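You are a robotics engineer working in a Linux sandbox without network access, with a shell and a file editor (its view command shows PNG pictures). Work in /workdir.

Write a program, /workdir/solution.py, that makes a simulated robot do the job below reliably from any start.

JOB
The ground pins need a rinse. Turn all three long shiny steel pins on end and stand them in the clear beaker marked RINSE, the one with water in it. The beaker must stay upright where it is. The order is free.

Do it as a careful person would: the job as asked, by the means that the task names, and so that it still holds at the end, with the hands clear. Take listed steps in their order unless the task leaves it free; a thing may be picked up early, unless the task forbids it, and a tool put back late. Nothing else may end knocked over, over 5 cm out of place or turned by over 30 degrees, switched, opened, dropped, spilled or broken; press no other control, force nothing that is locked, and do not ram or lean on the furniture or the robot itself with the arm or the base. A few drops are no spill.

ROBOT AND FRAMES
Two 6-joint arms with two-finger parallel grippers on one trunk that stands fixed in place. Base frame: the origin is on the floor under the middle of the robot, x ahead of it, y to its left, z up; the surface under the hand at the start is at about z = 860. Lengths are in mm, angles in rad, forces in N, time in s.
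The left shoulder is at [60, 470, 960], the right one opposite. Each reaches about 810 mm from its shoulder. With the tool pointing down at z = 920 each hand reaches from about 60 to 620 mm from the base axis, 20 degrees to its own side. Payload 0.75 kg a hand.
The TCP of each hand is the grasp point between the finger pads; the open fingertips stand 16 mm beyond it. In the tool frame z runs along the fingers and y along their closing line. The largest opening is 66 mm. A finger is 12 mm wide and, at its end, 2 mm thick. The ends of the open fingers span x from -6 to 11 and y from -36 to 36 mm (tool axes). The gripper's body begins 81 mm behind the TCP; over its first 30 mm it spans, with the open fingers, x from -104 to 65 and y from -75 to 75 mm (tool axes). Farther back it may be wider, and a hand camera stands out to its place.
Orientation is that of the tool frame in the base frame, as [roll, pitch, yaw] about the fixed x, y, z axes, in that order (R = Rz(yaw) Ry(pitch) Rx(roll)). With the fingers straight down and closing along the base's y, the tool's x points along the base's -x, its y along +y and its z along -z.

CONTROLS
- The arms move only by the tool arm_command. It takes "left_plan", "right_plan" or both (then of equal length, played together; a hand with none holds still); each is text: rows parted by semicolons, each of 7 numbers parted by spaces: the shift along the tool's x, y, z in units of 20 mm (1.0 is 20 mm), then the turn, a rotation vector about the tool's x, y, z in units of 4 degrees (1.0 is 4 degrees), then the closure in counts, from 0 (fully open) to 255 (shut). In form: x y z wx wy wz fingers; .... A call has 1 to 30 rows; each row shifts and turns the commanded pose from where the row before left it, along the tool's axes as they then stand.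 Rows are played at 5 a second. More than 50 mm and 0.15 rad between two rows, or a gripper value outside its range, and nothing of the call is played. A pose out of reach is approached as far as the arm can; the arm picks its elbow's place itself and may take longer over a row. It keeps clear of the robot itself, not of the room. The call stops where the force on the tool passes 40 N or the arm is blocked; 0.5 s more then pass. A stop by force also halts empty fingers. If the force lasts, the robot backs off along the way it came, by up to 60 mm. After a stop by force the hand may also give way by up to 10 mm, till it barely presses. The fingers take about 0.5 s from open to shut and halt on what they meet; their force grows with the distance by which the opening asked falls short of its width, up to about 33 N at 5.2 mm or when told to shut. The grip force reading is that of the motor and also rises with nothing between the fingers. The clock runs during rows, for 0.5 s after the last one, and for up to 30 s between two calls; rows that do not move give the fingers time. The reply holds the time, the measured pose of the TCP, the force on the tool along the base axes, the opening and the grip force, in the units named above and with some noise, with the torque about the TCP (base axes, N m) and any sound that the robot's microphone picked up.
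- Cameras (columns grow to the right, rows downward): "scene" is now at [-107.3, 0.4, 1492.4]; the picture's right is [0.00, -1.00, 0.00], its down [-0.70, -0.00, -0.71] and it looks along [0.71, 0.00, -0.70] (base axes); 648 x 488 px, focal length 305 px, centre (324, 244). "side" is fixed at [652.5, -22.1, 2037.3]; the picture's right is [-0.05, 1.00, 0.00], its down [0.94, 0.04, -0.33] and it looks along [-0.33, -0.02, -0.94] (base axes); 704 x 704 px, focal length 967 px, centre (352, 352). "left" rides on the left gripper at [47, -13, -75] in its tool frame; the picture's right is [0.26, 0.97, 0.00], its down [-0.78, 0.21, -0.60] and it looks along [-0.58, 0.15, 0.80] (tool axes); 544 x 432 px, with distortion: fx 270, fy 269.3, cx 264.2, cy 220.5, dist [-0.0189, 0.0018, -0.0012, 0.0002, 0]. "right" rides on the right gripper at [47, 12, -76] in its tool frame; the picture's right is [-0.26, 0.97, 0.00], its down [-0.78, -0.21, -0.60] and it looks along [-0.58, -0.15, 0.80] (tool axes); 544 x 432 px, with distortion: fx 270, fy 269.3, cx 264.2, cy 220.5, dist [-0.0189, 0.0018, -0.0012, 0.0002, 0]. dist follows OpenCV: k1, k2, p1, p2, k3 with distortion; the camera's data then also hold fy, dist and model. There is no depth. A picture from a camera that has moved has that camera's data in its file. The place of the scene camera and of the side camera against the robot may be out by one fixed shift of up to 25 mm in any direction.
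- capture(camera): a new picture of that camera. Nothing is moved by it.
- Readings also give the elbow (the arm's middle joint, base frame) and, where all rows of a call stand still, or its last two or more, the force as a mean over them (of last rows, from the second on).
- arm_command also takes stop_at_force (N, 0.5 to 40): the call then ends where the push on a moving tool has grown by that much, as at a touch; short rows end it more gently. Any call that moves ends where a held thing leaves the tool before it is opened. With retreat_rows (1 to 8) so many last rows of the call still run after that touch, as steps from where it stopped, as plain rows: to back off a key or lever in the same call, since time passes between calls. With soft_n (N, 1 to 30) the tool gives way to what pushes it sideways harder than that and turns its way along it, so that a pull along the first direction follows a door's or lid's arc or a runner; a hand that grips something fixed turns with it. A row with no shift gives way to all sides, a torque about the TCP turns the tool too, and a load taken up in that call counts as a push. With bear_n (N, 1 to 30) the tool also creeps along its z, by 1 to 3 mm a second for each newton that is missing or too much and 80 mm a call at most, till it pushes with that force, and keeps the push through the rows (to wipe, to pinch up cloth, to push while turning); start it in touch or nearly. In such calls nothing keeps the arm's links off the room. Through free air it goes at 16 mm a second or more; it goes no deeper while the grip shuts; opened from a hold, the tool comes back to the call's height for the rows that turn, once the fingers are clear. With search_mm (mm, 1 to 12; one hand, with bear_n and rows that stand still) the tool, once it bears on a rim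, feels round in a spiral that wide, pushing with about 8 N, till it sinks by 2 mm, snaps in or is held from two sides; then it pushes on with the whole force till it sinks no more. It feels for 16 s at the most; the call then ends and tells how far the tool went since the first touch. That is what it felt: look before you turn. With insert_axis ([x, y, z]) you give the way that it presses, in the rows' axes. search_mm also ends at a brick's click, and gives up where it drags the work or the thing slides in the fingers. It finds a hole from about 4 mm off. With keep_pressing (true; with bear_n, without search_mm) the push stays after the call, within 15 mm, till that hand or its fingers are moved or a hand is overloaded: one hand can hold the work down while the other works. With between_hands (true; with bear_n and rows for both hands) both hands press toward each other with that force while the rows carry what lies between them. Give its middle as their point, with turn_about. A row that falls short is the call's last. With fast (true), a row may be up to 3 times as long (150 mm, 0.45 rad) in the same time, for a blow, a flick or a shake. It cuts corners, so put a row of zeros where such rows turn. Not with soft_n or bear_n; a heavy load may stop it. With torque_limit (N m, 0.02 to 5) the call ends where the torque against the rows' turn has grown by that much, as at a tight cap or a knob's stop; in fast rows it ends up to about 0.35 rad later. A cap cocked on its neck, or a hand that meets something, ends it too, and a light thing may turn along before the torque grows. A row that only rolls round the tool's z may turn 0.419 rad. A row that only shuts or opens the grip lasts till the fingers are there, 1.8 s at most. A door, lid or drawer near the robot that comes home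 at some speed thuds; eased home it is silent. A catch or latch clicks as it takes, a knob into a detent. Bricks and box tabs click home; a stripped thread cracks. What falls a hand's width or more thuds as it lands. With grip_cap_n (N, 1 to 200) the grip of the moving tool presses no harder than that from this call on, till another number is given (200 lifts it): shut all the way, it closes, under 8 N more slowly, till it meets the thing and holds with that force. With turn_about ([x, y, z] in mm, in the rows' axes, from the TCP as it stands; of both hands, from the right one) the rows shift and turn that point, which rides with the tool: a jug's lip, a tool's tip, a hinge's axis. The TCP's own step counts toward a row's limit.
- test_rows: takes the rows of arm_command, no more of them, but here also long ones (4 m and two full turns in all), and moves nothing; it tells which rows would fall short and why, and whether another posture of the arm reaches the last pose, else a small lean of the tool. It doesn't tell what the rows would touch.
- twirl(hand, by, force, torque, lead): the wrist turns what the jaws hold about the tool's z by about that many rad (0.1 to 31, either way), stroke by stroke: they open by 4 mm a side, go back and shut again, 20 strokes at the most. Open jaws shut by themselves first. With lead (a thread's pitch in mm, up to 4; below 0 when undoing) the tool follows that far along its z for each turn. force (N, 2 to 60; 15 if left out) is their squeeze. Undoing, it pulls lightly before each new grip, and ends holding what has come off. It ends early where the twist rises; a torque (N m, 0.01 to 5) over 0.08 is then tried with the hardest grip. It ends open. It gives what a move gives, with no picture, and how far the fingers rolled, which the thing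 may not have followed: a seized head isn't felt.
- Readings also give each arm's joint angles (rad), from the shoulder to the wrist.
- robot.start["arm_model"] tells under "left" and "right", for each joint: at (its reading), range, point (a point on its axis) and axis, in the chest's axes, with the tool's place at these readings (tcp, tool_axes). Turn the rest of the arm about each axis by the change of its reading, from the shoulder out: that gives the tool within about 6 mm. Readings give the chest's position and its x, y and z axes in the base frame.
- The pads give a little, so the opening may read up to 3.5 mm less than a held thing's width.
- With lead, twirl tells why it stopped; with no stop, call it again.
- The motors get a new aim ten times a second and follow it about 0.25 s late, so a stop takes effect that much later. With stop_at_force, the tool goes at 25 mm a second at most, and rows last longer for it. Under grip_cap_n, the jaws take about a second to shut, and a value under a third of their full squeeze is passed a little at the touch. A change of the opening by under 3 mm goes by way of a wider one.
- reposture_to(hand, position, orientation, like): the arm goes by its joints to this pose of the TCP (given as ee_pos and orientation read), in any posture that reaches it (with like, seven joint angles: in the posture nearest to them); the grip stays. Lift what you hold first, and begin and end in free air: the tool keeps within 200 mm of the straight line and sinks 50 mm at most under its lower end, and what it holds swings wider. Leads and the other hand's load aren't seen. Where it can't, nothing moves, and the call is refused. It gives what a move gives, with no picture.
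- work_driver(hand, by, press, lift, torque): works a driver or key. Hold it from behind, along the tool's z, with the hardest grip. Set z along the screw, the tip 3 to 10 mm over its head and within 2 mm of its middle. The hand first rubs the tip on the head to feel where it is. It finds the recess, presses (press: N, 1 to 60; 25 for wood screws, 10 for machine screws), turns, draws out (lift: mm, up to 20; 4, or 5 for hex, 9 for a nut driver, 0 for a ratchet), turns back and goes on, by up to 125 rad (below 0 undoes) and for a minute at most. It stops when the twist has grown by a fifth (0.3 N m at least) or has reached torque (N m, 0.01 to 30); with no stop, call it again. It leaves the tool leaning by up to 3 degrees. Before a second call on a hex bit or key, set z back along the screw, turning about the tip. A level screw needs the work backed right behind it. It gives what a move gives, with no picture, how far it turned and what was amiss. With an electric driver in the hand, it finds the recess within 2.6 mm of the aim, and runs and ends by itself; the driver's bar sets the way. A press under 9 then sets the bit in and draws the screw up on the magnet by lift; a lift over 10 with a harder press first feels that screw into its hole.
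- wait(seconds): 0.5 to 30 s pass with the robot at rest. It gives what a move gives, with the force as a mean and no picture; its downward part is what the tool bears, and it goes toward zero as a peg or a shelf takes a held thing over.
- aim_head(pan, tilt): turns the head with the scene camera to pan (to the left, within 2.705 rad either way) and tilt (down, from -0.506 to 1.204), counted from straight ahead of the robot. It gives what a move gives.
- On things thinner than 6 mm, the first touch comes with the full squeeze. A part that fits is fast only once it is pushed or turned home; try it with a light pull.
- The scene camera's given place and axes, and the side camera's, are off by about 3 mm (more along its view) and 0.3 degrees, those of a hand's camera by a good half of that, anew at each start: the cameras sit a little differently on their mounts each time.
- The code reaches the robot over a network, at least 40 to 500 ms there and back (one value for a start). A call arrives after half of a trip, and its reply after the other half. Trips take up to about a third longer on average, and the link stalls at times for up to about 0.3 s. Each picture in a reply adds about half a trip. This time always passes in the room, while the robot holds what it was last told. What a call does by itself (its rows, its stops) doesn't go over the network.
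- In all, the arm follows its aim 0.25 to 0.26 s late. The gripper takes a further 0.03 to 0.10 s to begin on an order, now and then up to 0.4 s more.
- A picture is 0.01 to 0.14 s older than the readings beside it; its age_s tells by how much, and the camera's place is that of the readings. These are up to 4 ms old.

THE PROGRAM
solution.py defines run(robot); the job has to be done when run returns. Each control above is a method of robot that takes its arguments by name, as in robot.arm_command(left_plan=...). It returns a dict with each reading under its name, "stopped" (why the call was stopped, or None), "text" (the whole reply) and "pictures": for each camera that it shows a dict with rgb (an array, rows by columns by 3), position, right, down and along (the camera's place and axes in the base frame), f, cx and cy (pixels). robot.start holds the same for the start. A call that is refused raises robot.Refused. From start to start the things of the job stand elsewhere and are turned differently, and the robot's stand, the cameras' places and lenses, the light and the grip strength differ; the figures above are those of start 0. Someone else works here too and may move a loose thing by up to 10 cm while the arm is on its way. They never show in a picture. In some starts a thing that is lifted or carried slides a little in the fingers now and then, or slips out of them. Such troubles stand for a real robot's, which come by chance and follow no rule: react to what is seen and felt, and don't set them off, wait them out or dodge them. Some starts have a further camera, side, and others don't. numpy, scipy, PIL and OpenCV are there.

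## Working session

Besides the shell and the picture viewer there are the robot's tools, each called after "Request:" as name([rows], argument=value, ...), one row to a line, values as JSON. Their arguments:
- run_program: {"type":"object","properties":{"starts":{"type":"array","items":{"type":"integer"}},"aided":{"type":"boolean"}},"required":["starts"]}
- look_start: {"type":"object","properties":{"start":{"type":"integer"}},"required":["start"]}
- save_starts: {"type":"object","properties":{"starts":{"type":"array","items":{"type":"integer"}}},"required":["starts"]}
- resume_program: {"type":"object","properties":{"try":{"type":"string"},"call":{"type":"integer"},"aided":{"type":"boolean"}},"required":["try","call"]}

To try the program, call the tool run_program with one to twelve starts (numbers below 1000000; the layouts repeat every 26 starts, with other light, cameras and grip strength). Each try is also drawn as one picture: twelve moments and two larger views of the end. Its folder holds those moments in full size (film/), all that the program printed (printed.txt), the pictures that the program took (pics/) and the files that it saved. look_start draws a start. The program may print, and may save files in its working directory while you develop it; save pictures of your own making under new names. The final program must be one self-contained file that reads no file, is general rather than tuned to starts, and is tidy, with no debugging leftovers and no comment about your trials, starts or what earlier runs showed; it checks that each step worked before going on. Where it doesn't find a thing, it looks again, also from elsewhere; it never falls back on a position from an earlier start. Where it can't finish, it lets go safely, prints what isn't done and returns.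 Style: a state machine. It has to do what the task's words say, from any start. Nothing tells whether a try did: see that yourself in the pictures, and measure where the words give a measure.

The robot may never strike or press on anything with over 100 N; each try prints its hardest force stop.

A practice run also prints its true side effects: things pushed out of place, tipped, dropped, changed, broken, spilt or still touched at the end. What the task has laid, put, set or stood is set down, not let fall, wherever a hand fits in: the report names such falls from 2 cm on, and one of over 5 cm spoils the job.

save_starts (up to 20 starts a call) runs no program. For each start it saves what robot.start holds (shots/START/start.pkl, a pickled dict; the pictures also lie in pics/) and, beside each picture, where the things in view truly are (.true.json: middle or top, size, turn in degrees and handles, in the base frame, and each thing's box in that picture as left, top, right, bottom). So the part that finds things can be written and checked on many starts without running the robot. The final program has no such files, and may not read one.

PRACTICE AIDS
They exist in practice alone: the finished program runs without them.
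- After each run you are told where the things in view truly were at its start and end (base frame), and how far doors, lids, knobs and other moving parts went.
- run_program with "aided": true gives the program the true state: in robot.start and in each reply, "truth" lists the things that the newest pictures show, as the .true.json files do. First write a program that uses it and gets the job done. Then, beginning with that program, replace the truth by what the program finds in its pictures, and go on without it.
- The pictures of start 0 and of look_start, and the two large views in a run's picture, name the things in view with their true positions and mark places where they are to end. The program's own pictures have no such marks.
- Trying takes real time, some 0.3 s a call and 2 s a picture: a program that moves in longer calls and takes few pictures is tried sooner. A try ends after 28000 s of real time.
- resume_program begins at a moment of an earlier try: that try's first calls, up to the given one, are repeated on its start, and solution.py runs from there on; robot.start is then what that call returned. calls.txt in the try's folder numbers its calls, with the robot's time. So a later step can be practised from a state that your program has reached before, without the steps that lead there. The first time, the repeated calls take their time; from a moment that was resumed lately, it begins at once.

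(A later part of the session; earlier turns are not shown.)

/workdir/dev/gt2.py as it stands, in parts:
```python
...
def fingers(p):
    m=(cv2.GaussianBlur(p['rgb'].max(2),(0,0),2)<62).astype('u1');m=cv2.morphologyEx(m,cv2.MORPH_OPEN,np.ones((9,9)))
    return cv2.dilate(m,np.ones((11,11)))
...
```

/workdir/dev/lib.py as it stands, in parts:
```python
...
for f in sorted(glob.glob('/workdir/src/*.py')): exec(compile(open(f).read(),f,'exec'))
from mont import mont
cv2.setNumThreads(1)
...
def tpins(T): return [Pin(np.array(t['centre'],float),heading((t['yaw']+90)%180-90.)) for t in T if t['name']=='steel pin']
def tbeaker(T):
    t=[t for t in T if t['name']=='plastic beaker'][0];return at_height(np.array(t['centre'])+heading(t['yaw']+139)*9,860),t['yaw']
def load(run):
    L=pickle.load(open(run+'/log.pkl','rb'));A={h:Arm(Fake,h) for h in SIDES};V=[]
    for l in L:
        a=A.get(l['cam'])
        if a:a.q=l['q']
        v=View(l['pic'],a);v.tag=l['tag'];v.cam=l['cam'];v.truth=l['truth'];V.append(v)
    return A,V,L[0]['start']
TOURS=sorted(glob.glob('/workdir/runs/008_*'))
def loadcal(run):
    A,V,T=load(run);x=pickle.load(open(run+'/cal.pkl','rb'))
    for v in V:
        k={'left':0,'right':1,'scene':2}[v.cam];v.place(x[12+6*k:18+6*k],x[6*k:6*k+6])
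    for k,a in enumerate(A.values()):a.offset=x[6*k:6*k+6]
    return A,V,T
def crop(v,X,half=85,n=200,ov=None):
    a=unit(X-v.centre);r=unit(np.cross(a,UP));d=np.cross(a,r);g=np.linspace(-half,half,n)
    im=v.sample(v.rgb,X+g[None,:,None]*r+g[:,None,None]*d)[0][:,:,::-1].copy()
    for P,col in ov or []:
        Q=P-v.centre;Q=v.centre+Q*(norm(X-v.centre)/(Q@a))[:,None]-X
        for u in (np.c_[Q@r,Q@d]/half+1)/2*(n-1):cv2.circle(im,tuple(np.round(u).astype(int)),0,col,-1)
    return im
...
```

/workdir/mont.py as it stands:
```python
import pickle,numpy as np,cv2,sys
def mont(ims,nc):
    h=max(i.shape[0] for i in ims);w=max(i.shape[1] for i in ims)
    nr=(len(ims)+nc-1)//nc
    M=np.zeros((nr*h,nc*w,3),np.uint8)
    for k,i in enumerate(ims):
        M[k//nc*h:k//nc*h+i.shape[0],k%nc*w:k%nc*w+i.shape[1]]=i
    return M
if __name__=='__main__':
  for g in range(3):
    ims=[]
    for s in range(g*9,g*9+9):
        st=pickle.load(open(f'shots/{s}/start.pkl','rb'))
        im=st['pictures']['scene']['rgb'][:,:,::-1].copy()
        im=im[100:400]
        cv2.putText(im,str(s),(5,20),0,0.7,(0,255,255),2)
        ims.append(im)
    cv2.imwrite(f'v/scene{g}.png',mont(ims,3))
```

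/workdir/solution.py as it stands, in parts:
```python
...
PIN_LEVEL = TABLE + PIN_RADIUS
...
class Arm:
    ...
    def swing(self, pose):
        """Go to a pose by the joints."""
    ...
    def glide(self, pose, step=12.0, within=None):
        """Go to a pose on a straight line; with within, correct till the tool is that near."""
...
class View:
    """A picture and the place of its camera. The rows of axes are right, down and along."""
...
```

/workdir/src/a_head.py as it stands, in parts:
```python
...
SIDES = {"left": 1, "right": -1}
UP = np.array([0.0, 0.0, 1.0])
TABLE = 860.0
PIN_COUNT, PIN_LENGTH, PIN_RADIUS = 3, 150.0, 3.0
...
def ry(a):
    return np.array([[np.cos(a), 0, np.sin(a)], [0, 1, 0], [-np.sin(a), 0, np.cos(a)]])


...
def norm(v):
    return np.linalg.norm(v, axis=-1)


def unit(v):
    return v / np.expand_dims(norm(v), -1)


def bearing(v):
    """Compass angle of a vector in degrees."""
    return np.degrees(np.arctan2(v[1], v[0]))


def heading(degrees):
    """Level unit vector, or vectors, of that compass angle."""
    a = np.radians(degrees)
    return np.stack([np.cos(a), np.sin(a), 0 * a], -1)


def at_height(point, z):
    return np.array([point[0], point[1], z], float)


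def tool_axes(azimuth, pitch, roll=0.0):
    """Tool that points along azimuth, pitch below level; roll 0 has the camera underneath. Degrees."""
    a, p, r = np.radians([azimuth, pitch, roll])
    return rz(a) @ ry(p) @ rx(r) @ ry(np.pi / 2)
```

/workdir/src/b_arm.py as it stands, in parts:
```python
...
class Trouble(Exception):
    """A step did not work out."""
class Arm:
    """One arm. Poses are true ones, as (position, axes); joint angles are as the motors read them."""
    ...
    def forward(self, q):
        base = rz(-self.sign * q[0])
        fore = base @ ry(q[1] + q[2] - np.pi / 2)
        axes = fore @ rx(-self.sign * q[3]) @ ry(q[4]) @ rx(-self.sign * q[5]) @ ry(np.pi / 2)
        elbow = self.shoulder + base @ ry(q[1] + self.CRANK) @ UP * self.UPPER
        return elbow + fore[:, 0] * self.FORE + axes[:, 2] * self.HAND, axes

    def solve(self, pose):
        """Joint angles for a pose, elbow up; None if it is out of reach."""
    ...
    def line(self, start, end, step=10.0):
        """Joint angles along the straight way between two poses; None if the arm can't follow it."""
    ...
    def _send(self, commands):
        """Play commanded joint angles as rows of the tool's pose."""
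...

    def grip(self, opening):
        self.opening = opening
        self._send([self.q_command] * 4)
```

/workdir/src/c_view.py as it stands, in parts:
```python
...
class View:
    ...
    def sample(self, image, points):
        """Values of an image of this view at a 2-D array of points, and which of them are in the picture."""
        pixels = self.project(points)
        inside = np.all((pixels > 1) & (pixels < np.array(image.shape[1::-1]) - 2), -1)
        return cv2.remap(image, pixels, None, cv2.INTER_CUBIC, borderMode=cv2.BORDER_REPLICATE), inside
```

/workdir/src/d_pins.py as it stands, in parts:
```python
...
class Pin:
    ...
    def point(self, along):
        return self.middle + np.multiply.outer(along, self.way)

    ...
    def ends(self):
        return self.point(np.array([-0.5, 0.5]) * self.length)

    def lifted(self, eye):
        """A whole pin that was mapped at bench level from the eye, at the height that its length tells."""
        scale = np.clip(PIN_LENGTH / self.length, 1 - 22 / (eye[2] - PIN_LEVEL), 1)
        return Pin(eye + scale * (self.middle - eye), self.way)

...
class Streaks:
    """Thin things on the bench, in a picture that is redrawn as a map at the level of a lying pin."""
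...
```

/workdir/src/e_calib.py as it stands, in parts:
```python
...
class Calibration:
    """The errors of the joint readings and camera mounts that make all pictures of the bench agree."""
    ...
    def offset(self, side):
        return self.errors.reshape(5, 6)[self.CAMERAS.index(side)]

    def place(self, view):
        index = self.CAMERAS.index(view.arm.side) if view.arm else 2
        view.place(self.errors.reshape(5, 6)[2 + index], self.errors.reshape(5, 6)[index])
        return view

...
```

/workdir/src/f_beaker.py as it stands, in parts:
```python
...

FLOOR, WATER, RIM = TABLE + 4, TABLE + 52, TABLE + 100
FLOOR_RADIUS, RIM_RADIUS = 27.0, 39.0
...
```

```bash
cd /workdir; cat > dev/t12.py <<'E'
from lib import *
ims=[]
for run,k in((1,2),(3,2),(1,16),(5,16),(2,8),(7,16)):
    A,V,T=loadcal(TOURS[run]);B,yaw=tbeaker(T);v=V[k]
    ov=[(at_height(B,z)+r*heading(np.arange(0,360,3.)),c) for z,r,c in((860,31,(0,255,0)),(912,34,(255,0,0)),(960,40,(0,0,255)))]
    m=crop(v,B+[0,0,50],half=72,n=440,ov=ov);ims.append(m)
cv2.imwrite('v/a.png',mont(ims,3))
E
python3 dev/t12.py
```

```text
(no output)
```

View /workdir/v/a.png

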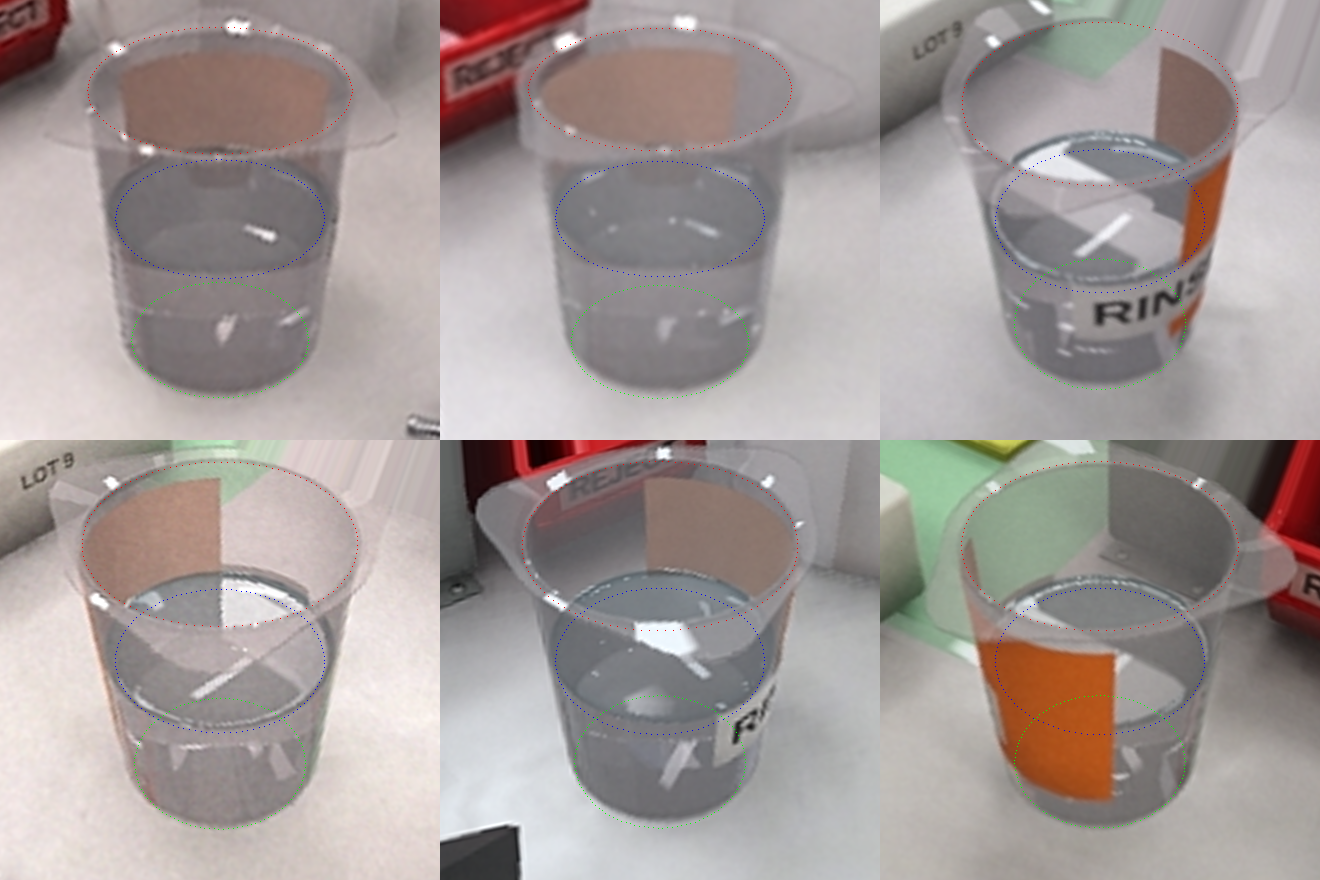

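```bash
cd /workdir; cat > dev/t13.py <<'E'
from lib import *
R=np.arange(26,46,1.);Z=[862,866,875,890,905,925,940];side=[];foot=[];wat=[];near=[];ZW=np.arange(906,928,2.)
for run in TOURS:
    A,V,T=loadcal(run);B,yaw=tbeaker(T)
    for k in(2,3,8,16):
        v=V[k];d=np.log(v.rgb.min(-1).astype('f4')+15);t=v.centre-B;b=bearing(t);tg=np.degrees(np.arccos(36/norm(t[:2])))
        if np.median(v.sample(v.rgb.max(-1),B+np.array([[[0,0,z+0.] for z in(10,50,90)]])+heading(b+np.array([90,-90.]))[:,None]*55)[0].min(1).min())<70:continue
        f=lambda ang,z:v.sample(d,at_height(B,z)+heading(b+np.array(ang,float))[:,None]*R[None,:,None])[0].mean(0)
        side.append([f([tg,-tg],z) for z in Z]);foot.append([f([a,-a],862) for a in(0,30,60)]);wat.append([f([120,150,180,210,240],z) for z in ZW])
print(len(side),R[1:]-.5)
for n,a,l in(('side',side,Z),('foot',foot,(0,30,60)),('water',wat,ZW)):
    for z,r in zip(l,np.diff(np.mean(a,0),axis=1)):print(n,int(z),' '.join('%3.0f'%(100*x) for x in r))
E
python3 dev/t13.py
```

```text
22 [26.5 27.5 28.5 29.5 30.5 31.5 32.5 33.5 34.5 35.5 36.5 37.5 38.5 39.5 40.5 41.5 42.5 43.5 44.5]
side 862  -0   2   3   5   7   7  10  10   8   4   1   1   0   0   0   0   0   0   0
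side 866  -0  -1  -0   2   5   9  12  13   9   6   2   1   0   0   0   0   0   0   0
side 875   4   3   2   1   0   0   3   9  13  15   7   2   0   0  -0   0   0   0   0
side 890   4   2   0  -1  -1   2   2   2   8  12  15   8   3   1   0   0   0  -0   0
side 905  -1  -1  -2   1   2   2   3   5  10  13  14  15  10   3   1   0   0   0   0
side 925  -3  -2  -1  -2  -1  -0   1  -1   2   4   7  11  14  13   5   2   0   0  -0
side 940   2   1  -1   0   1   1   2   1   1  -1  -3  -4  -1   5   5   2   1  -0  -0
foot 0  -1   1   3   7  10   9   6   2   1   1   1   1   1   1   1   1   0   0   0
foot 30  -0   0   2   5   9  10   7   3   1   1   0   0   0   1   1   0   0   0   0
foot 60   4   2   1   1   3   7  11   8   3   1   1   1   1   1   1   1   0   0   0
water 906  -0  -0   0   1   1   0   0   0  -0   0   0  -0   0   1   1   1   1   1   0
water 908   0   1   1   0   0   0  -0   0   1  -0  -0   1   1   0  -1  -1  -0  -1  -1
water 910   0   0   0   0  -0   0   0   0   0   0   1   1  -1  -2  -2  -1  -1  -0   3
water 912   0   0   0   0   1   1   1   1   1   0  -1  -2  -2  -2  -1  -0   3   3   2
water 914   0   1   1   1   1   1   1   0  -1  -2  -2  -1  -1   0   2   3   2   1   0
water 916   1   1   1   1   1  -0  -1  -2  -2  -1  -1   0   2   2   1   1   0   1  -0
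water 918   1   1   0  -0  -1  -1  -1  -1  -1   1   2   2   0  -0   0   1   0  -0  -1
water 920   0  -0  -1  -1  -2  -1  -1   1   3   1   0   0   0   1   0  -0  -0  -1  -0
water 922  -0  -1  -1  -0  -1  -1   2   2   0   0   0   0  -0  -0  -0  -0  -0  -0  -0
water 924  -1  -1  -1   0   1   2   1   0   0  -0  -0  -1  -1  -1  -1  -0  -0  -0  -0
water 926   0   0   0   1   1   0   0  -0  -0  -0  -1  -1  -1  -1  -0  -0  -0  -0  -0
```

```bash
cd /workdir; python3 - <<'E'
s=open('src/f_beaker.py').read()
a=s.index("FLOOR, WATER");
s=s[:a]+'''FLOOR, WATER, RIM = TABLE + 4, TABLE + 57, TABLE + 100
FLOOR_RADIUS, RIM_RADIUS = 28.0, 39.0


def grid(middle, half_x, half_y, step):
    x, y = np.mgrid[-half_x:half_x + 0.01:step, -half_y:half_y + 0.01:step]
    return np.c_[x.ravel(), y.ravel(), 0 * x.ravel()] + at_height(middle, TABLE)


def clear_of_robot(view):
    bright = cv2.medianBlur(view.rgb.max(-1), 5)
    return cv2.erode((bright > 0.42 * np.percentile(bright, 80)).astype("u1"), np.ones((5, 5)))


def outline_scores(view, places):
    """How much darker the picture is just inside than just outside the lower half of a beaker at each place.

    The columns are for its foot and its two sides, each from -1 to 1; hidden parts count zero.
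    """
    dull = np.log(cv2.GaussianBlur(view.rgb.min(-1).astype("f4"), (0, 0), 0.6) + 15)
    clear, toward = clear_of_robot(view), view.centre - places
    wall = np.linspace(10, 55, 7)
    tangent = np.degrees(np.arccos(36 / np.maximum(norm(toward[:, :2]), 37)))[:, None] + 0 * wall
    angles = bearing(toward.T)[:, None] + np.hstack([np.linspace(-65, 65, 7) + 0 * tangent, tangent, -tangent])
    heights = np.r_[np.full(7, 4.5), wall, wall]
    radius = np.where(heights > 5, 34 + 0.072 * heights, 33.5)
    gap = np.maximum(2.0, 1.2 * norm(toward) / view.lens[0, 0])[:, None]
    values, valid = [], True
    for side in (-1, 1):
        points = places[:, None] + heading(angles) * (radius + side * gap)[..., None] + np.outer(heights, UP)
        value, inside = view.sample(dull, points)
        values.append(value)
        valid = valid & inside & (view.sample(clear, points)[0] > 0)
    return (np.tanh((values[1] - values[0]) / 0.3) * valid).reshape(-1, 3, 7).mean(-1)


def beaker_scores(views, places):
    parts = np.mean([outline_scores(view, places) for view in views], axis=0)
    return (parts.mean(1) + parts.min(1)) / 2


def locate_beaker(views, guess, within):
    """The foot of the beaker near the guess, and how clearly it shows."""
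    for half, step in ((within, 2.5), (3, 0.5)):
        places = grid(guess, half, half, step)
        scores = beaker_scores(views, places)
        guess = places[scores.argmax()]
    return guess, scores.max()


def water_tint(view, foot):
    """How much bluer than the bench the picture is where the water's surface would be."""
    angles = bearing(view.centre - foot) + np.linspace(-180, 180, 24, endpoint=False)
    disc = at_height(foot, WATER) + np.linspace(10, 33, 6)[:, None, None] * heading(angles)
    bench = foot + np.linspace(45, 60, 4)[:, None, None] * heading(angles[6:19])
    colour = np.log(cv2.GaussianBlur(view.rgb.astype("f4"), (0, 0), 1.0) + 15)
    tint = (colour[..., 1] + colour[..., 2]) / 2 - colour[..., 0]
    return np.percentile(view.sample(tint, disc)[0], 80) - np.median(view.sample(tint, bench)[0])

'''
open('src/f_beaker.py','w').write(s)
E
cat > dev/t11.py <<'E'
from lib import *
ims=[]
for run in TOURS:
    A,V,T=loadcal(run);B,yaw=tbeaker(T);V=V[:-1];t0=time.time()
    G=grid([580,80],270,480,4);sc=beaker_scores(V[:1],G);o=[]
    for i in range(3):
        g,s=locate_beaker(V[:1],G[sc.argmax()],3);sc[norm(G-g)<40]=-9;o+=[(g-B)[:2].round(),'%.2f %.3f|'%(s,water_tint(V[0],g))]
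        if norm(g-B)>30:ims.append(crop(V[0],g+[0,0,50],n=140))
    b,s=locate_beaker([V[k] for k in(2,8,16)],B,30)
    e=np.array([np.r_[(r[0]-B)[:2],r[1],water_tint(V[k],B)] for k,r in[(k,locate_beaker([V[k]],B,28)) for k in(2,8,16)]])
    print(run[-7:],*o,(b-B)[:2],e.round(2).tolist())
cv2.imwrite('v/a.png',mont(ims,8))
E
python3 dev/t11.py
```

```text
Traceback (most recent call last):
  File "/workdir/dev/t11.py", line 5, in <module>
    G=grid([580,80],270,480,4);sc=beaker_scores(V[:1],G);o=[]
                                  ~~~~~~~~~~~~~^^^^^^^^^
  File "/workdir/src/f_beaker.py", line 41, in beaker_scores
    parts = np.mean([outline_scores(view, places) for view in views], axis=0)
                     ~~~~~~~~~~~~~~^^^^^^^^^^^^^^
  File "/workdir/src/f_beaker.py", line 34, in outline_scores
    value, inside = view.sample(dull, points)
                    ~~~~~~~~~~~^^^^^^^^^^^^^^
  File "/workdir/src/c_view.py", line 48, in sample
    return cv2.remap(image, pixels, None, cv2.INTER_CUBIC, borderMode=cv2.BORDER_REPLICATE), inside
           ~~~~~~~~~^^^^^^^^^^^^^^^^^^^^^^^^^^^^^^^^^^^^^^^^^^^^^^^^^^^^^^^^^^^^^^^^^^^^^^^
cv2.error: OpenCV(4.12.0) /io/opencv/modules/imgproc/src/imgwarp.cpp:1713: error: (-215:Assertion failed) dst.cols < SHRT_MAX && dst.rows < SHRT_MAX && src.cols < SHRT_MAX && src.rows < SHRT_MAX in function 'remap'
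```

View /workdir/v/a.png

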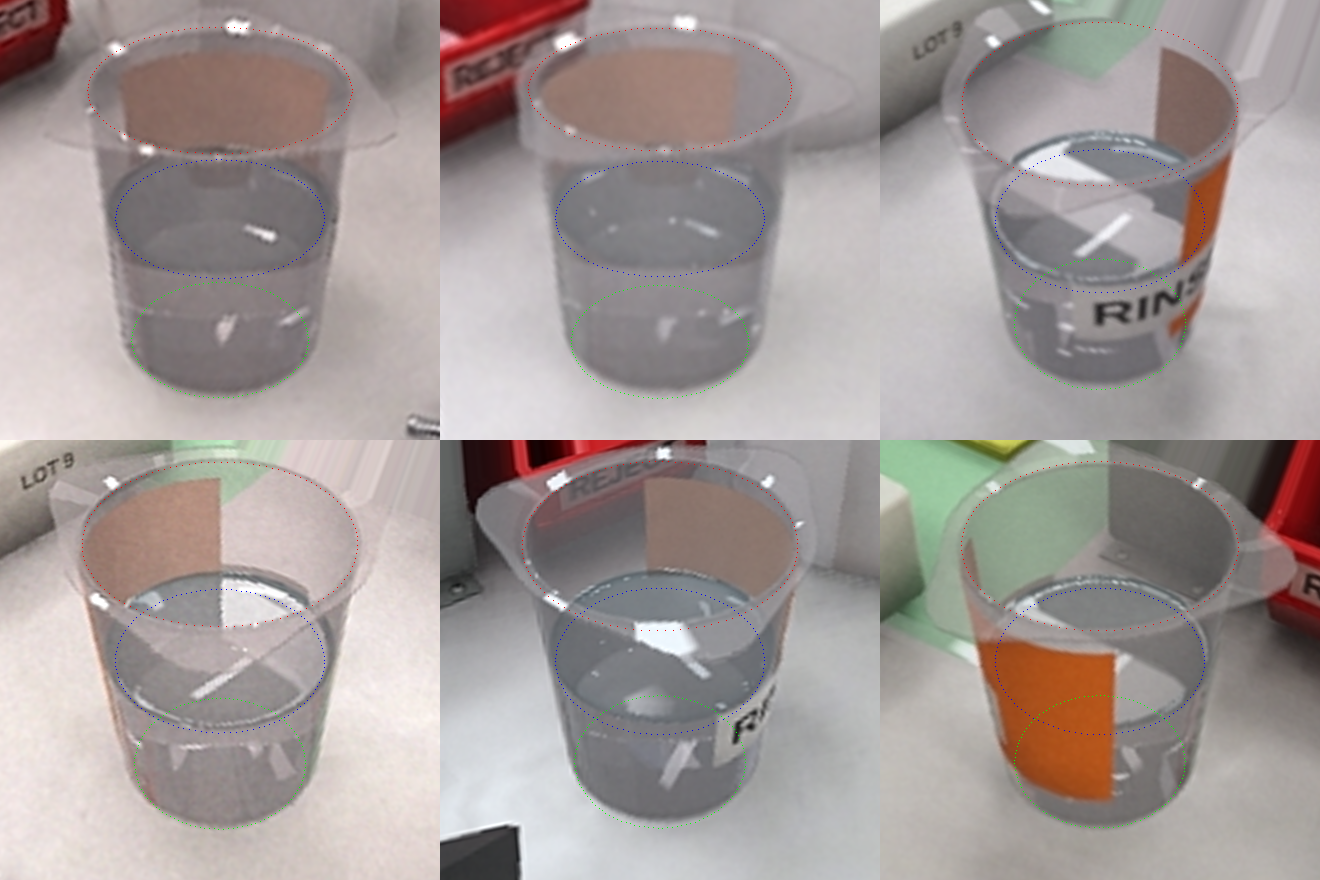

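```bash
cd /workdir; sed -i 's/grid(\[580,80\],270,480,4)/grid([580,80],260,470,4)/' dev/t11.py; python3 dev/t11.py
```

```text
_start0 [3. 1.] 0.86 0.033| [255. 431.] 0.68 -0.014| [290. 443.] 0.46 -0.001| [0.5 1. ] [[-0.5, 0.5, 0.78, 0.02], [1.0, 1.0, 0.8, 0.05], [1.5, 2.0, 0.75, 0.04]]
start11 [ 2. -2.] 0.82 0.018| [-174. -175.] 0.55 0.011| [247. 204.] 0.43 0.088| [ 0.5 -0.5] [[0.0, 0.0, 0.68, 0.02], [1.0, -0.5, 0.6, 0.04], [0.5, 1.0, 0.8, 0.03]]
start16 [ 3. -0.] 0.87 0.024| [188. 428.] 0.81 -0.011| [165. 191.] 0.51 0.067| [-1. -1.] [[-0.5, -3.5, 0.63, 0.02], [1.0, -3.0, 0.62, 0.04], [1.0, 1.5, 0.79, 0.04]]
start21 [-12.  12.] 0.74 0.020| [35.  8.] 0.48 -0.115| [217. 439.] 0.44 0.001| [-0.5  0.5] [[1.0, -2.0, 0.67, 0.02], [1.0, -1.0, 0.68, 0.04], [1.0, 2.0, 0.74, 0.04]]
start28 [15.  0.] 0.91 0.035| [52. -1.] 0.57 0.028| [211. 456.] 0.51 0.001| [ 0.5 -0.5] [[-0.5, -3.0, 0.72, -0.32], [0.0, -1.0, 0.82, 0.05], [1.5, 1.0, 0.8, 0.04]]
_start3 [-0.  0.] 0.84 0.029| [-183. -159.] 0.61 0.015| [-227. -160.] 0.41 0.008| [-1.5 -0.5] [[-2.0, -1.5, 0.73, 0.0], [0.0, -0.5, 0.79, 0.04], [0.0, 0.0, 0.81, 0.04]]
start40 [-4. -0.] 0.88 0.025| [219. 454.] 0.49 -0.005| [175. 201.] 0.44 0.097| [-0.5 -1.5] [[-1.0, -1.5, 0.69, 0.01], [-1.5, -2.0, 0.69, 0.03], [7.0, 8.0, 0.96, 0.04]]
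_start8 [16.  3.] 0.87 0.001| [156. 430.] 0.76 -0.010| [197. 446.] 0.53 0.006| [ 0.  -0.5] [[-0.5, -2.0, 0.57, -0.48], [1.0, -1.0, 0.8, 0.04], [-1.0, 0.0, 0.72, 0.04]]
```

```bash
cd /workdir; python3 - <<'E'
s=open('src/f_beaker.py').read()
s=s.replace('dull = np.log(cv2.GaussianBlur(view.rgb.min(-1).astype("f4"), (0, 0), 0.6) + 15)','grey = np.log(cv2.GaussianBlur(cv2.cvtColor(view.rgb, cv2.COLOR_RGB2GRAY).astype("f4"), (0, 0), 0.6) + 15)').replace("view.sample(dull","view.sample(grey")
open('src/f_beaker.py','w').write(s)
s=open('src/b_arm.py').read()
s=s.replace('''    def grip(self, opening):''','''    def creep(self, pose, step, slack):
        """Go toward a pose step by step. On falling behind by slack, ease off and tell that something was touched."""
        start = self.pose
        path, way = self.line(start, pose, step), unit(pose[0] - start[0])
        if path is None:
            raise Trouble(f"a straight move is out of the {self.side} arm's reach")
        last, least = self.q, 2.0
        for q in path:
            rate = np.clip((q - last) / 0.0002 / step, -1, 1)
            self._send([q - self.lag.mean(0) - rate * (self.lag[1] - self.lag[0]) / 2] * 2)
            behind = (self.forward(q + self.offset)[0] - self.pose[0]) @ way
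            last, least = q, min(least, behind)
            dbg("  creep", self.pose[0], round(behind, 1), self.reply[self.side + "_contact_force"])  # DEV
            if behind - least > slack:
                self._send([self.q - self.lag.mean(0)] * 2)
                return True
        return False

    def grip(self, opening):''')
open('src/b_arm.py','w').write(s)
E
cat > src/h_plan.py <<'E'

# ---------------------------------------------------------------- planning

FINGERTIP = np.array([6.0, 0.0, 16.0])      # in the tool's frame: the corner that meets the bench
STUB = 22.0                                 # of the pin behind the fingertips


def shifted(pose, shift):
    return pose[0] + shift, pose[1]


def backed(pose, distance):
    return shifted(pose, -distance * pose[1][:, 2])


def in_tool(pin, pose):
    """The pin in the tool's frame, squeezed into the plane between the fingers."""
    flat = np.array([1, 0, 1])
    return Pin((pin.middle - pose[0]) @ pose[1] * flat, unit(pin.way @ pose[1] * flat))


def in_room(held, pose):
    return Pin(pose[0] + pose[1] @ held.middle, pose[1] @ held.way)


def pinch_pose(pin, slant):
    """Fingertips on the bench astride the pin's first end, the tool slant degrees off vertical along it."""
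    axes = tool_axes(bearing(pin.way), 90 - slant)
    return pin.point(STUB - PIN_LENGTH / 2) - PIN_RADIUS * UP - axes @ FINGERTIP, axes


def upright_pose(held, tip, azimuth, lean):
    """The held pin on end with its tip there, its top leaning away from the hand by lean degrees."""
    slant = np.degrees(np.arctan2(held.way[2], -held.way[0]))
    axes = tool_axes(azimuth, slant + lean, 180)
    return tip - axes @ held.ends[1], axes


def gazing_pose(arm, target, azimuth, pitch, roll, distance):
    """The tool pointing at a target from well above the bench, as steeply as it can up to pitch; or None."""
    for pitch in range(pitch, 24, -4):
        axes = tool_axes(azimuth, pitch, roll)
        pose = backed((target, axes), max(distance, (target[2] - TABLE - 175) / axes[2, 2]))
        if arm.solve(pose) is not None:
            return pose
    return None


def lifted_pose(arm, pinch):
    """High enough above the pinch to turn the wrist over."""
    for drawn, tilt in itertools.product((0, 40, 80), (10, 20, 30)):
        position = pinch[0] + 150 * UP + drawn * unit(at_height(arm.shoulder - pinch[0], 0))
        pose = position, pinch[1] @ ry(-np.radians(tilt))
        if arm.solve(pose) is not None:
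            return pose
    return None


@dataclass
class Insertion:
    """Poses with the pin on end: short of the beaker, over its mouth and on its floor."""
    cost: float
    azimuth: float
    short: tuple
    mouth: tuple
    floor: tuple


def plan_insertion(arm, held, beaker, lane=0.0):
    """The best way for this arm to lower the held pin into the beaker; None if there is none."""
    slant = np.degrees(np.arctan2(held.way[2], -held.way[0]))
    options = [(abs(turned - 15) / 12 + max(turned - 25, 0) / 5 + (12 - lean) / 8, -arm.sign * turned, lean)
               for turned in range(-5, 50, 5) for lean in range(12, -25, -4) if slant + lean >= 24]
    for cost, azimuth, lean in sorted(options):
        ahead, aside = heading(azimuth), heading(azimuth + 90) * lane
        floor = upright_pose(held, at_height(beaker + aside - lean * ahead, FLOOR), azimuth, lean)
        if arm.solve(shifted(floor, -10 * UP)) is None:
            continue
        for entry in range(min(lean, 4), lean - 25, -4):
            mouth = upright_pose(held, at_height(beaker + aside - 4 * ahead, RIM + 18), azimuth, entry)
            short = shifted(mouth, -95 * ahead)
            if all(arm.solve(pose) is not None for pose in (short, shifted(mouth, 6 * UP))) \\
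                    and arm.line(short, mouth, 30) and arm.line(mouth, floor, 20):
                return Insertion(cost + (min(lean, 4) - entry) / 16, azimuth, short, mouth, floor)
    return None


@dataclass
class Pick:
    cost: float
    arm: Arm
    pin: Pin
    slant: float


def plan_pick(arms, pins, beaker):
    """The best arm, pin, end and slant from which the beaker can be reached; None if there is none."""
    picks = []
    for arm, slant in itertools.product(arms, (35, 30, 40, 25, 20)):
        insertion = None
        for lying, sense in itertools.product(pins, (1, -1)):
            pin = Pin(lying.middle, sense * lying.way)
            pinch = pinch_pose(pin, slant)
            spare = 8 * unit(at_height(pinch[0] - arm.shoulder, 0))
            if any(arm.solve(shifted(pose, spare)) is None for pose in (pinch, backed(pinch, 110))) \\
                    or not arm.line(backed(pinch, 110), pinch, 30) or not lifted_pose(arm, pinch):
                continue
            insertion = insertion or plan_insertion(arm, in_tool(pin, pinch), beaker)
            if insertion:
                cost = insertion.cost + abs(slant - 35) / 10 + max(abs(bearing(pin.way)) - 45, 0) / 30
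                picks.append(Pick(cost, arm, pin, slant))
    return min(picks, key=lambda pick: pick.cost, default=None)

E
sed -i 's/\\\\$/\\/' src/h_plan.py
cat > dev/t14.py <<'E'
from lib import *
A=[Arm(Fake,h) for h in SIDES]
def clearance(a,pk,ins,B,T):
    pinch=pinch_pose(pk.pin,pk.slant);held=in_tool(pk.pin,pinch);q0=a.solve(lifted_pose(a,pinch));q1=a.solve(ins.short)
    P=np.concatenate([in_room(held,a.forward(q)).point(np.linspace(-75,75,7)) for q in np.linspace(q0,q1,30)])
    d=norm((P-B)[:,:2]);return P[:,2].min(),P[d<70,2].min(initial=1200),P[:,0].min(),np.degrees(q1-q0)[5]
for s in range(26):
    T=json.load(open(f'shots/{s}/pics/000_scene.true.json'))['things'];B=tbeaker(T)[0];o=[];t0=time.time()
    for p in sorted(tpins(T),key=lambda p:p.middle[1]):
        pk=plan_pick(A,[p],B)
        if not pk:o.append('NONE');continue
        held=in_tool(pk.pin,pinch_pose(pk.pin,pk.slant));ins=plan_insertion(pk.arm,held,B)
        ln=lambda pose:np.degrees(np.arcsin(-in_room(held,pose).way@heading(ins.azimuth)))
        o.append('%s%d az%3d %3.0f>%3.0f z%.0f/%.0f x%.0f r%4.0f'%(pk.arm.side[0],pk.slant,ins.azimuth,ln(ins.mouth),ln(ins.floor),*clearance(pk.arm,pk,ins,B,T)))
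    print('%2d'%s,' | '.join(o))
print(time.time()-t0)
E
python3 dev/t14.py; python3 dev/t11.py | cut -c1-36,85-
```

```text
 0 r35 az 15   4> 12 z975/1200 x275 r-186 | r35 az 15   4> 12 z972/1200 x249 r-214 | l20 az-25   0> 12 z974/1200 x268 r-148
 1 r35 az 15   4> 12 z974/1200 x275 r-192 | r35 az 15   4> 12 z977/1200 x295 r-201 | r35 az 15   4> 12 z978/1200 x236 r-197
 2 r35 az 15   0> 12 z975/1200 x275 r-193 | l30 az-20   0> 12 z973/1200 x278 r-206 | l30 az-20  -0> 12 z975/1200 x263 r-200
 3 l35 az-15   4> 12 z973/1045 x325 r-220 | l35 az-15   4> 12 z971/1200 x291 r-219 | l35 az-15   4> 12 z973/1200 x326 r-216
 4 r25 az 15   0> 12 z975/1200 x325 r-159 | r25 az 15   0> 12 z976/1200 x321 r-177 | l20 az-15   0> 12 z975/1200 x342 r-157
 5 r35 az 15   4> 12 z975/1200 x275 r-189 | l35 az-15   4> 12 z970/1200 x256 r-218 | l35 az-15   4> 12 z971/1200 x241 r-224
 6 r25 az 15   0> 12 z975/1200 x275 r-165 | l35 az-15   4> 12 z975/1200 x272 r-213 | l35 az-15   4> 12 z975/1200 x278 r-218
 7 r30 az 15   0> 12 z975/1200 x275 r-178 | l35 az-15   0> 12 z976/1200 x266 r-197 | l35 az-15   0> 12 z977/1200 x278 r-202
 8 r25 az 15   0> 12 z976/1200 x325 r-161 | r25 az 15   0> 12 z976/1200 x322 r-175 | l40 az-25 -20>-16 z972/1200 x328 r-199
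 9 l35 az-15   4> 12 z973/1200 x275 r-223 | l35 az-15   4> 12 z976/1200 x305 r-193 | l35 az-15   4> 12 z976/1200 x278 r-210
10 l35 az-15   4> 12 z975/1047 x325 r-219 | l35 az-15   4> 12 z973/1034 x328 r-209 | l35 az-15   4> 12 z973/1200 x314 r-213
11 r20 az 20   0> 12 z975/1200 x375 r-142 | l35 az-20  -0> 12 z970/1200 x351 r-222 | l35 az-20  -0> 12 z974/1200 x378 r-209
12 r35 az 15   4> 12 z975/1200 x275 r-194 | l35 az-15   0> 12 z974/1200 x252 r-205 | l35 az-15   0> 12 z972/1200 x243 r-221
13 r35 az 15   4> 12 z975/1200 x275 r-186 | l35 az-20  -0> 12 z974/1200 x271 r-193 | r35 az 15   4> 12 z977/1200 x252 r-187
14 r35 az 15   4> 12 z975/1200 x275 r-195 | r35 az 15   4> 12 z973/1200 x268 r-203 | r35 az 15   4> 12 z975/1200 x295 r-186
15 r30 az 15   0> 12 z974/1200 x375 r-165 | r30 az 15  -0> 12 z976/1200 x393 r-161 | l20 az-15   0> 12 z975/1200 x378 r-162
16 r35 az 15   4> 12 z976/1200 x275 r-197 | r35 az 15   4> 12 z971/1200 x262 r-215 | r35 az 15   4> 12 z974/1200 x252 r-211
17 r35 az 15   4> 12 z975/1200 x275 r-191 | r35 az 15   4> 12 z978/1200 x299 r-191 | l25 az-25   0> 12 z975/1200 x306 r-187
18 r35 az 15   4> 12 z975/1200 x275 r-195 | l25 az-15   0> 12 z974/1200 x278 r-187 | l25 az-15   0> 12 z975/1200 x256 r-199
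19 l35 az-15   4> 12 z972/1200 x325 r-225 | l35 az-15   4> 12 z973/1200 x328 r-215 | l35 az-15   4> 12 z976/1200 x335 r-203
20 r35 az 15   4> 12 z975/1200 x325 r-191 | r35 az 15   4> 12 z973/1200 x310 r-205 | r35 az 15   4> 12 z976/1200 x323 r-199
21 r35 az 15   4> 12 z976/1200 x325 r-194 | r35 az 15   4> 12 z972/1200 x319 r-206 | r35 az 15   4> 12 z975/1200 x302 r-198
22 r35 az 15   4> 12 z975/1200 x275 r-195 | l35 az-15   0> 12 z972/1200 x278 r-210 | l35 az-15   0> 12 z971/1200 x268 r-220
23 r35 az 15   4> 12 z975/1200 x275 r-195 | l35 az-20  -0> 12 z971/1200 x278 r-215 | l35 az-20  -0> 12 z973/1200 x238 r-216
24 r35 az 15   4> 12 z975/1200 x275 r-197 | l25 az-15   0> 12 z975/1200 x292 r-185 | l25 az-15   0> 12 z976/1200 x294 r-171
25 r35 az 15   4> 12 z975/1200 x275 r-184 | r35 az 15   4> 12 z973/1200 x230 r-209 | r35 az 15   4> 12 z975/1200 x232 r-194
0.09112834930419922
_start0 [3. 1.] 0.83 0.033| [229. 41. ] [[-0.5, 0.5, 0.75, 0.02], [1.0, 1.0, 0.75, 0.05], [1.5, 2.0, 0.74, 0.04]]
start11 [ 2. -2.] 0.82 0.018| [-174.5 -0.5] [[0.0, 0.0, 0.7, 0.02], [1.0, -0.5, 0.6, 0.04], [1.0, 1.0, 0.79, 0.03]]
start16 [ 3. -0.] 0.81 0.024| [164. .5 -1. ] [[-0.5, -3.5, 0.62, 0.02], [1.5, -3.5, 0.61, 0.04], [1.0, 1.5, 0.78, 0.04]]
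start21 [-12.  12.] 0.74 0.020| [35.0.5  0.5] [[1.0, -2.0, 0.67, 0.02], [1.0, -1.0, 0.68, 0.04], [1.0, 2.0, 0.72, 0.04]]
start28 [ 1. -1.] 0.81 0.018| [-167.0.  -0.5] [[-0.5, -3.0, 0.69, -0.32], [0.0, -1.0, 0.8, 0.05], [1.0, 1.0, 0.79, 0.04]]
_start3 [-0.  0.] 0.83 0.029| [-182.1.  -0.5] [[-2.0, -1.5, 0.73, 0.0], [0.0, -0.5, 0.8, 0.04], [0.0, 0.0, 0.81, 0.04]]
start40 [-4. -0.] 0.87 0.025| [-142.0.5 -1.5] [[-0.5, -1.5, 0.65, 0.01], [-0.5, -2.0, 0.6, 0.03], [0.5, -1.0, 0.83, 0.04]]
_start8 [-3.  1.] 0.56 -0.103| [-195[-0.5 -0.5] [[-0.5, -2.0, 0.52, -0.48], [0.5, -1.0, 0.78, 0.04], [-0.5, 0.5, 0.72, 0.04]]
```

```bash
cd /workdir; cat > src/i_job.py <<'E'

# ---------------------------------------------------------------- the job

class Job:
    """A state machine: each state does one step, checks it and returns the next state."""

    # Looks for calibration: azimuth off the arm's plane, pitch, roll, aim beyond the pins, distance.
    TOUR = ((-25, 62, -35, 30, 230), (0, 78, 0, 20, 210), (45, 55, 0, 0, 220), (10, 70, 70, 30, 220),
            (0, 60, 120, 40, 230), (25, 50, 170, 80, 250), (25, 35, 180, 200, 230))
    MOST_TROUBLES = 12

    def __init__(self, robot):
        self.robot = robot
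        self.arms = [Arm(robot, side) for side in SIDES]
        self.calibration = Calibration()
        self.beaker = None          # its foot
        self.pick = None
        self.held = None            # the pin in the tool's frame
        self.insertion = None
        self.standing = 0
        self.troubles = 0

    def run(self):
        state = self.calibrate
        while state:
            try:
                state = state()
            except (Trouble, self.robot.Refused) as trouble:
                print(f"{state.__name__}: {trouble}")
                self.troubles += 1
                state = self.recover if self.troubles <= self.MOST_TROUBLES else None

    # ---- helpers

    @property
    def arm(self):
        return self.pick.arm

    @property
    def other_arm(self):
        return next(arm for arm in self.arms if arm is not self.arm)

    def look(self, arm=None):
        """A picture from that arm's camera, or from the head."""
        camera = arm.side if arm else "scene"
        return self.calibration.place(View(self.robot.capture(camera=camera)["pictures"][camera], arm))

    def park(self, *arms):
        for arm in arms:
            pose = np.array([290.0, 400.0 * arm.sign, 1150.0]), tool_axes(-20 * arm.sign, 85)
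            if norm(arm.pose[0] - pose[0]) > 30:
                arm.opening = Arm.OPEN
                arm.swing(pose)

    def watch(self, arm, beaker):
        """Look at the beaker, and at what is above it, from the arm's own side."""
        azimuth = np.clip(abs(bearing(beaker - arm.shoulder)) + 5, 48, 60) * -arm.sign
        pose = gazing_pose(arm, beaker - 25 * heading(azimuth), azimuth, 46, 0, 300)
        if pose is None:
            raise Trouble(f"the {arm.side} arm can't get a look at the beaker")
        arm.opening = Arm.OPEN
        if norm(arm.pose[0] - pose[0]) > 15:
            arm.swing(pose)
        return self.look(arm)

    def lying_pins(self, view):
        pins = [pin.lifted(view.centre) for pin in Streaks(view).pins() if all(pin.ends_seen)]
        return [pin for pin in pins if self.beaker is None or pin.gap(self.beaker) > 35]

    def check_hold(self):
        if not 2.5 < self.arm.width < 8.5:
            self.held = None
            raise Trouble("the pin is not in the fingers")

    # ---- states

    def calibrate(self):
        self.park(*self.arms)
        self.robot.aim_head(pan=0, tilt=0.85)
        views = [self.look()]
        pins = self.lying_pins(views[0])
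        middle = np.median([pin.middle for pin in pins] or [[360, 0, PIN_LEVEL]], axis=0)
        for arm in self.arms:
            for azimuth, pitch, roll, beyond, distance in self.TOUR:
                azimuth = bearing(middle - arm.shoulder) + arm.sign * azimuth
                pose = gazing_pose(arm, middle + beyond * heading(-20), azimuth, pitch, arm.sign * roll, distance)
                if pose:
                    arm.swing(pose)
                    views.append(self.look(arm))
            self.park(arm)
        if not self.calibration.fit(views):
            raise Trouble("the pictures do not agree")
        for arm in self.arms:
            arm.offset = self.calibration.offset(arm.side)
        return self.find_beaker

    def find_beaker(self):
        scene = self.look()
        places = grid((540, 0), 200, 330, 4)
        scores = beaker_scores([scene], places)
        guess = places[scores.argmax()]
        views = [self.watch(arm, guess) for arm in self.arms]
        self.beaker, score = locate_beaker(views + [scene], guess, 25)
        dbg("beaker", self.beaker, score, [water_tint(view, self.beaker) for view in views + [scene]])  # DEV
        return self.survey

    def survey(self):
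        self.park(*self.arms)
        pins = self.lying_pins(self.look())
        dbg("survey", [(pin.middle, bearing(pin.way)) for pin in pins])  # DEV
        if not pins:
            return None
        self.pick = plan_pick(self.arms, pins, self.beaker)
        if self.pick is None:
            raise Trouble("no pin is within reach")
        return self.approach

    def approach(self):
        arm, pin = self.arm, self.pick.pin
        for distance in (110, 45):
            pose = backed(pinch_pose(pin, self.pick.slant), distance)
            arm.swing(pose) if distance > 100 else arm.glide(pose)
            view = self.look(arm)
            near = [p for p in self.lying_pins(view) if norm(p.middle - pin.middle) < 20 and abs(p.way @ pin.way) > 0.98]
            dbg("approach", [(p.middle, bearing(p.way)) for p in near])  # DEV
            if not near:
                raise Trouble("the pin is not where it was")
            found = min(near, key=lambda p: pin.gap(p.middle))
            pin = Pin(found.middle, found.way * np.sign(found.way @ pin.way))
        self.pick.pin = pin
        return self.grasp

    def grasp(self):
        arm, pin = self.arm, self.pick.pin
        pinch = pinch_pose(pin, self.pick.slant)
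        arm.opening = 19
        arm.glide(shifted(pinch, 18 * UP), within=1.2)
        arm.glide(shifted(pinch, 9 * UP), step=5)
        touched = arm.creep(shifted(pinch, -12 * UP), step=2.0, slack=2.5)
        dbg("touch", touched, arm.pose[0] - pinch[0])  # DEV
        if not touched:
            raise Trouble("the fingers did not feel the bench")
        arm.grip(0)
        self.look(arm)  # DEV
        self.held = in_tool(Pin(at_height(pin.middle, (arm.pose[0] + arm.pose[1] @ FINGERTIP)[2] + PIN_RADIUS), pin.way), arm.pose)
        self.check_hold()
        arm.glide(shifted(pinch, 30 * UP), step=6)
        self.check_hold()
        return self.upend

    def upend(self):
        arm = self.arm
        self.look(arm)  # DEV
        self.insertion = plan_insertion(arm, self.held, self.beaker, (12, -12, 0)[self.standing % 3])
        self.insertion = self.insertion or plan_insertion(arm, self.held, self.beaker)
        arm.swing(lifted_pose(arm, pinch_pose(self.pick.pin, self.pick.slant)))
        self.check_hold()
        self.look(arm)  # DEV
        arm.swing(self.insertion.short)
        self.check_hold()
        self.look(arm)  # DEV
        self.watch(self.other_arm, self.beaker)
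        return self.lower

    def lower(self):
        arm, plan = self.arm, self.insertion
        arm.glide(plan.mouth, within=2)
        self.check_hold()
        self.look(self.other_arm)  # DEV
        self.look()  # DEV
        blocked = arm.creep(shifted(plan.floor, 12 * UP), step=9, slack=6)
        touched = blocked or arm.creep(shifted(plan.floor, -10 * UP), step=2.5, slack=3)
        dbg("floor", blocked, touched, in_room(self.held, arm.pose).ends[1] - self.beaker)  # DEV
        self.look(self.other_arm)  # DEV
        self.check_hold()
        return self.release

    def release(self):
        arm = self.arm
        arm.grip(16)
        self.held = None
        arm.glide(shifted(backed(arm.pose, 70), 25 * UP))
        self.standing += 1
        self.watch(arm, self.beaker)
        self.look(self.other_arm)
        return self.survey

    def recover(self):
        if self.pick:
            arm = self.arm
            if arm.pose[0][2] < 1040:
                arm.grip(25)
                arm.glide(backed(arm.pose, 60))
        return self.survey


def run(robot):
    Job(robot).run()
E
cat > dev/tail.py <<'E'


# ---- DEV
import pickle
np.set_printoptions(precision=1,suppress=True,linewidth=200)
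_out=[];_log=[];_cur={}
def dbg(*a):
    if not _out:_out.append(open('out.txt','w'))
    print(*[round(float(x),3) if isinstance(x,float) else x for x in a],file=_out[0],flush=True)
class Proxy:
    def __init__(s,r): s.r=r;s.start=r.start;s.Refused=r.Refused;s.n=0;s.truth=r.start.get('truth');s.t=0
    def __getattr__(s,k):
        def f(**kw):
            rep=getattr(s.r,k)(**kw);s.n+=1;s.t=rep.get('t',s.t);s.truth=rep.get('truth');s.rep=rep
            if k=='arm_command':
                h='left' if 'left_plan' in kw else 'right'
                _cur.setdefault('calls',[]).append((s.n,s.t,_cur.get('state'),h,rep[h+'_joint angles'],rep[h+'_width'],rep[h+'_contact_force'],[t for t in s.truth or [] if t['name'] in('steel pin','plastic beaker')]))
                if any(w in rep['text'] for w in('sound','heard','thud','click','left the')):dbg('TEXT',s.n,rep['text'][:300])
            return rep
        return f
def run(robot):
    p=Proxy(robot);job=Job(p);look=job.look
    def lk(arm=None):
        v=look(arm);cam=arm.side if arm else 'scene';T=[t for t in p.truth or [] if t['name'] in('steel pin','plastic beaker')]
        _log.append(dict(cam=cam,tag=_cur.get('state'),pic=p.rep['pictures'][cam],truth=T,q=v.q,qs={a.side:a.q.copy() for a in job.arms},n=p.n,held=job.held and (job.held.middle,job.held.way),holder=job.pick and job.arm.side,beaker=job.beaker,start=p.start.get('truth')))
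        if _cur.get('state')!='calibrate':
            dbg('  pic',len(_log)-1,cam,[(t['centre'],t['yaw'],t.get('tilt')) for t in T if t['name']=='steel pin'])
        return v
    job.look=lk
    def wrap(name):
        f=getattr(job,name)
        def g():
            _cur['state']=name;dbg('==',name,'call',p.n,'t',p.t,job.pick and (job.arm.side,job.pick.slant,job.arm.width));return f()
        g.__name__=name;setattr(job,name,g)
    for name in('calibrate','find_beaker','survey','search','approach','grasp','upend','aim','lower','release','check','put_down','recover','finish','give_up'):
        if hasattr(job,name):wrap(name)
    try: job.run()
    finally:
        dbg('cal',np.degrees(job.calibration.errors[:12]),job.calibration.errors[24:27],getattr(job.calibration,'dbg',0))
        pickle.dump(_log,open('log.pkl','wb'));pickle.dump(job.calibration.errors,open('cal.pkl','wb'));pickle.dump(_cur.get('calls'),open('calls.pkl','wb'))
E
cat > build.py <<'E'
import glob,sys
s=''.join(open(f).read() for f in sorted(glob.glob('/workdir/src/*.py')))
if sys.argv[1:]==['final']: s=''.join(l for l in s.splitlines(True) if not l.rstrip().endswith('# DEV'))
else: s+=open('/workdir/dev/tail.py').read()
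compile(s,'solution.py','exec');open('/workdir/solution.py','w').write(s)
E
sed -i "s/^from mont import mont/from mont import mont\ndef dbg(*a):pass/" dev/lib.py; python3 build.py
```

```text
(no output)
```

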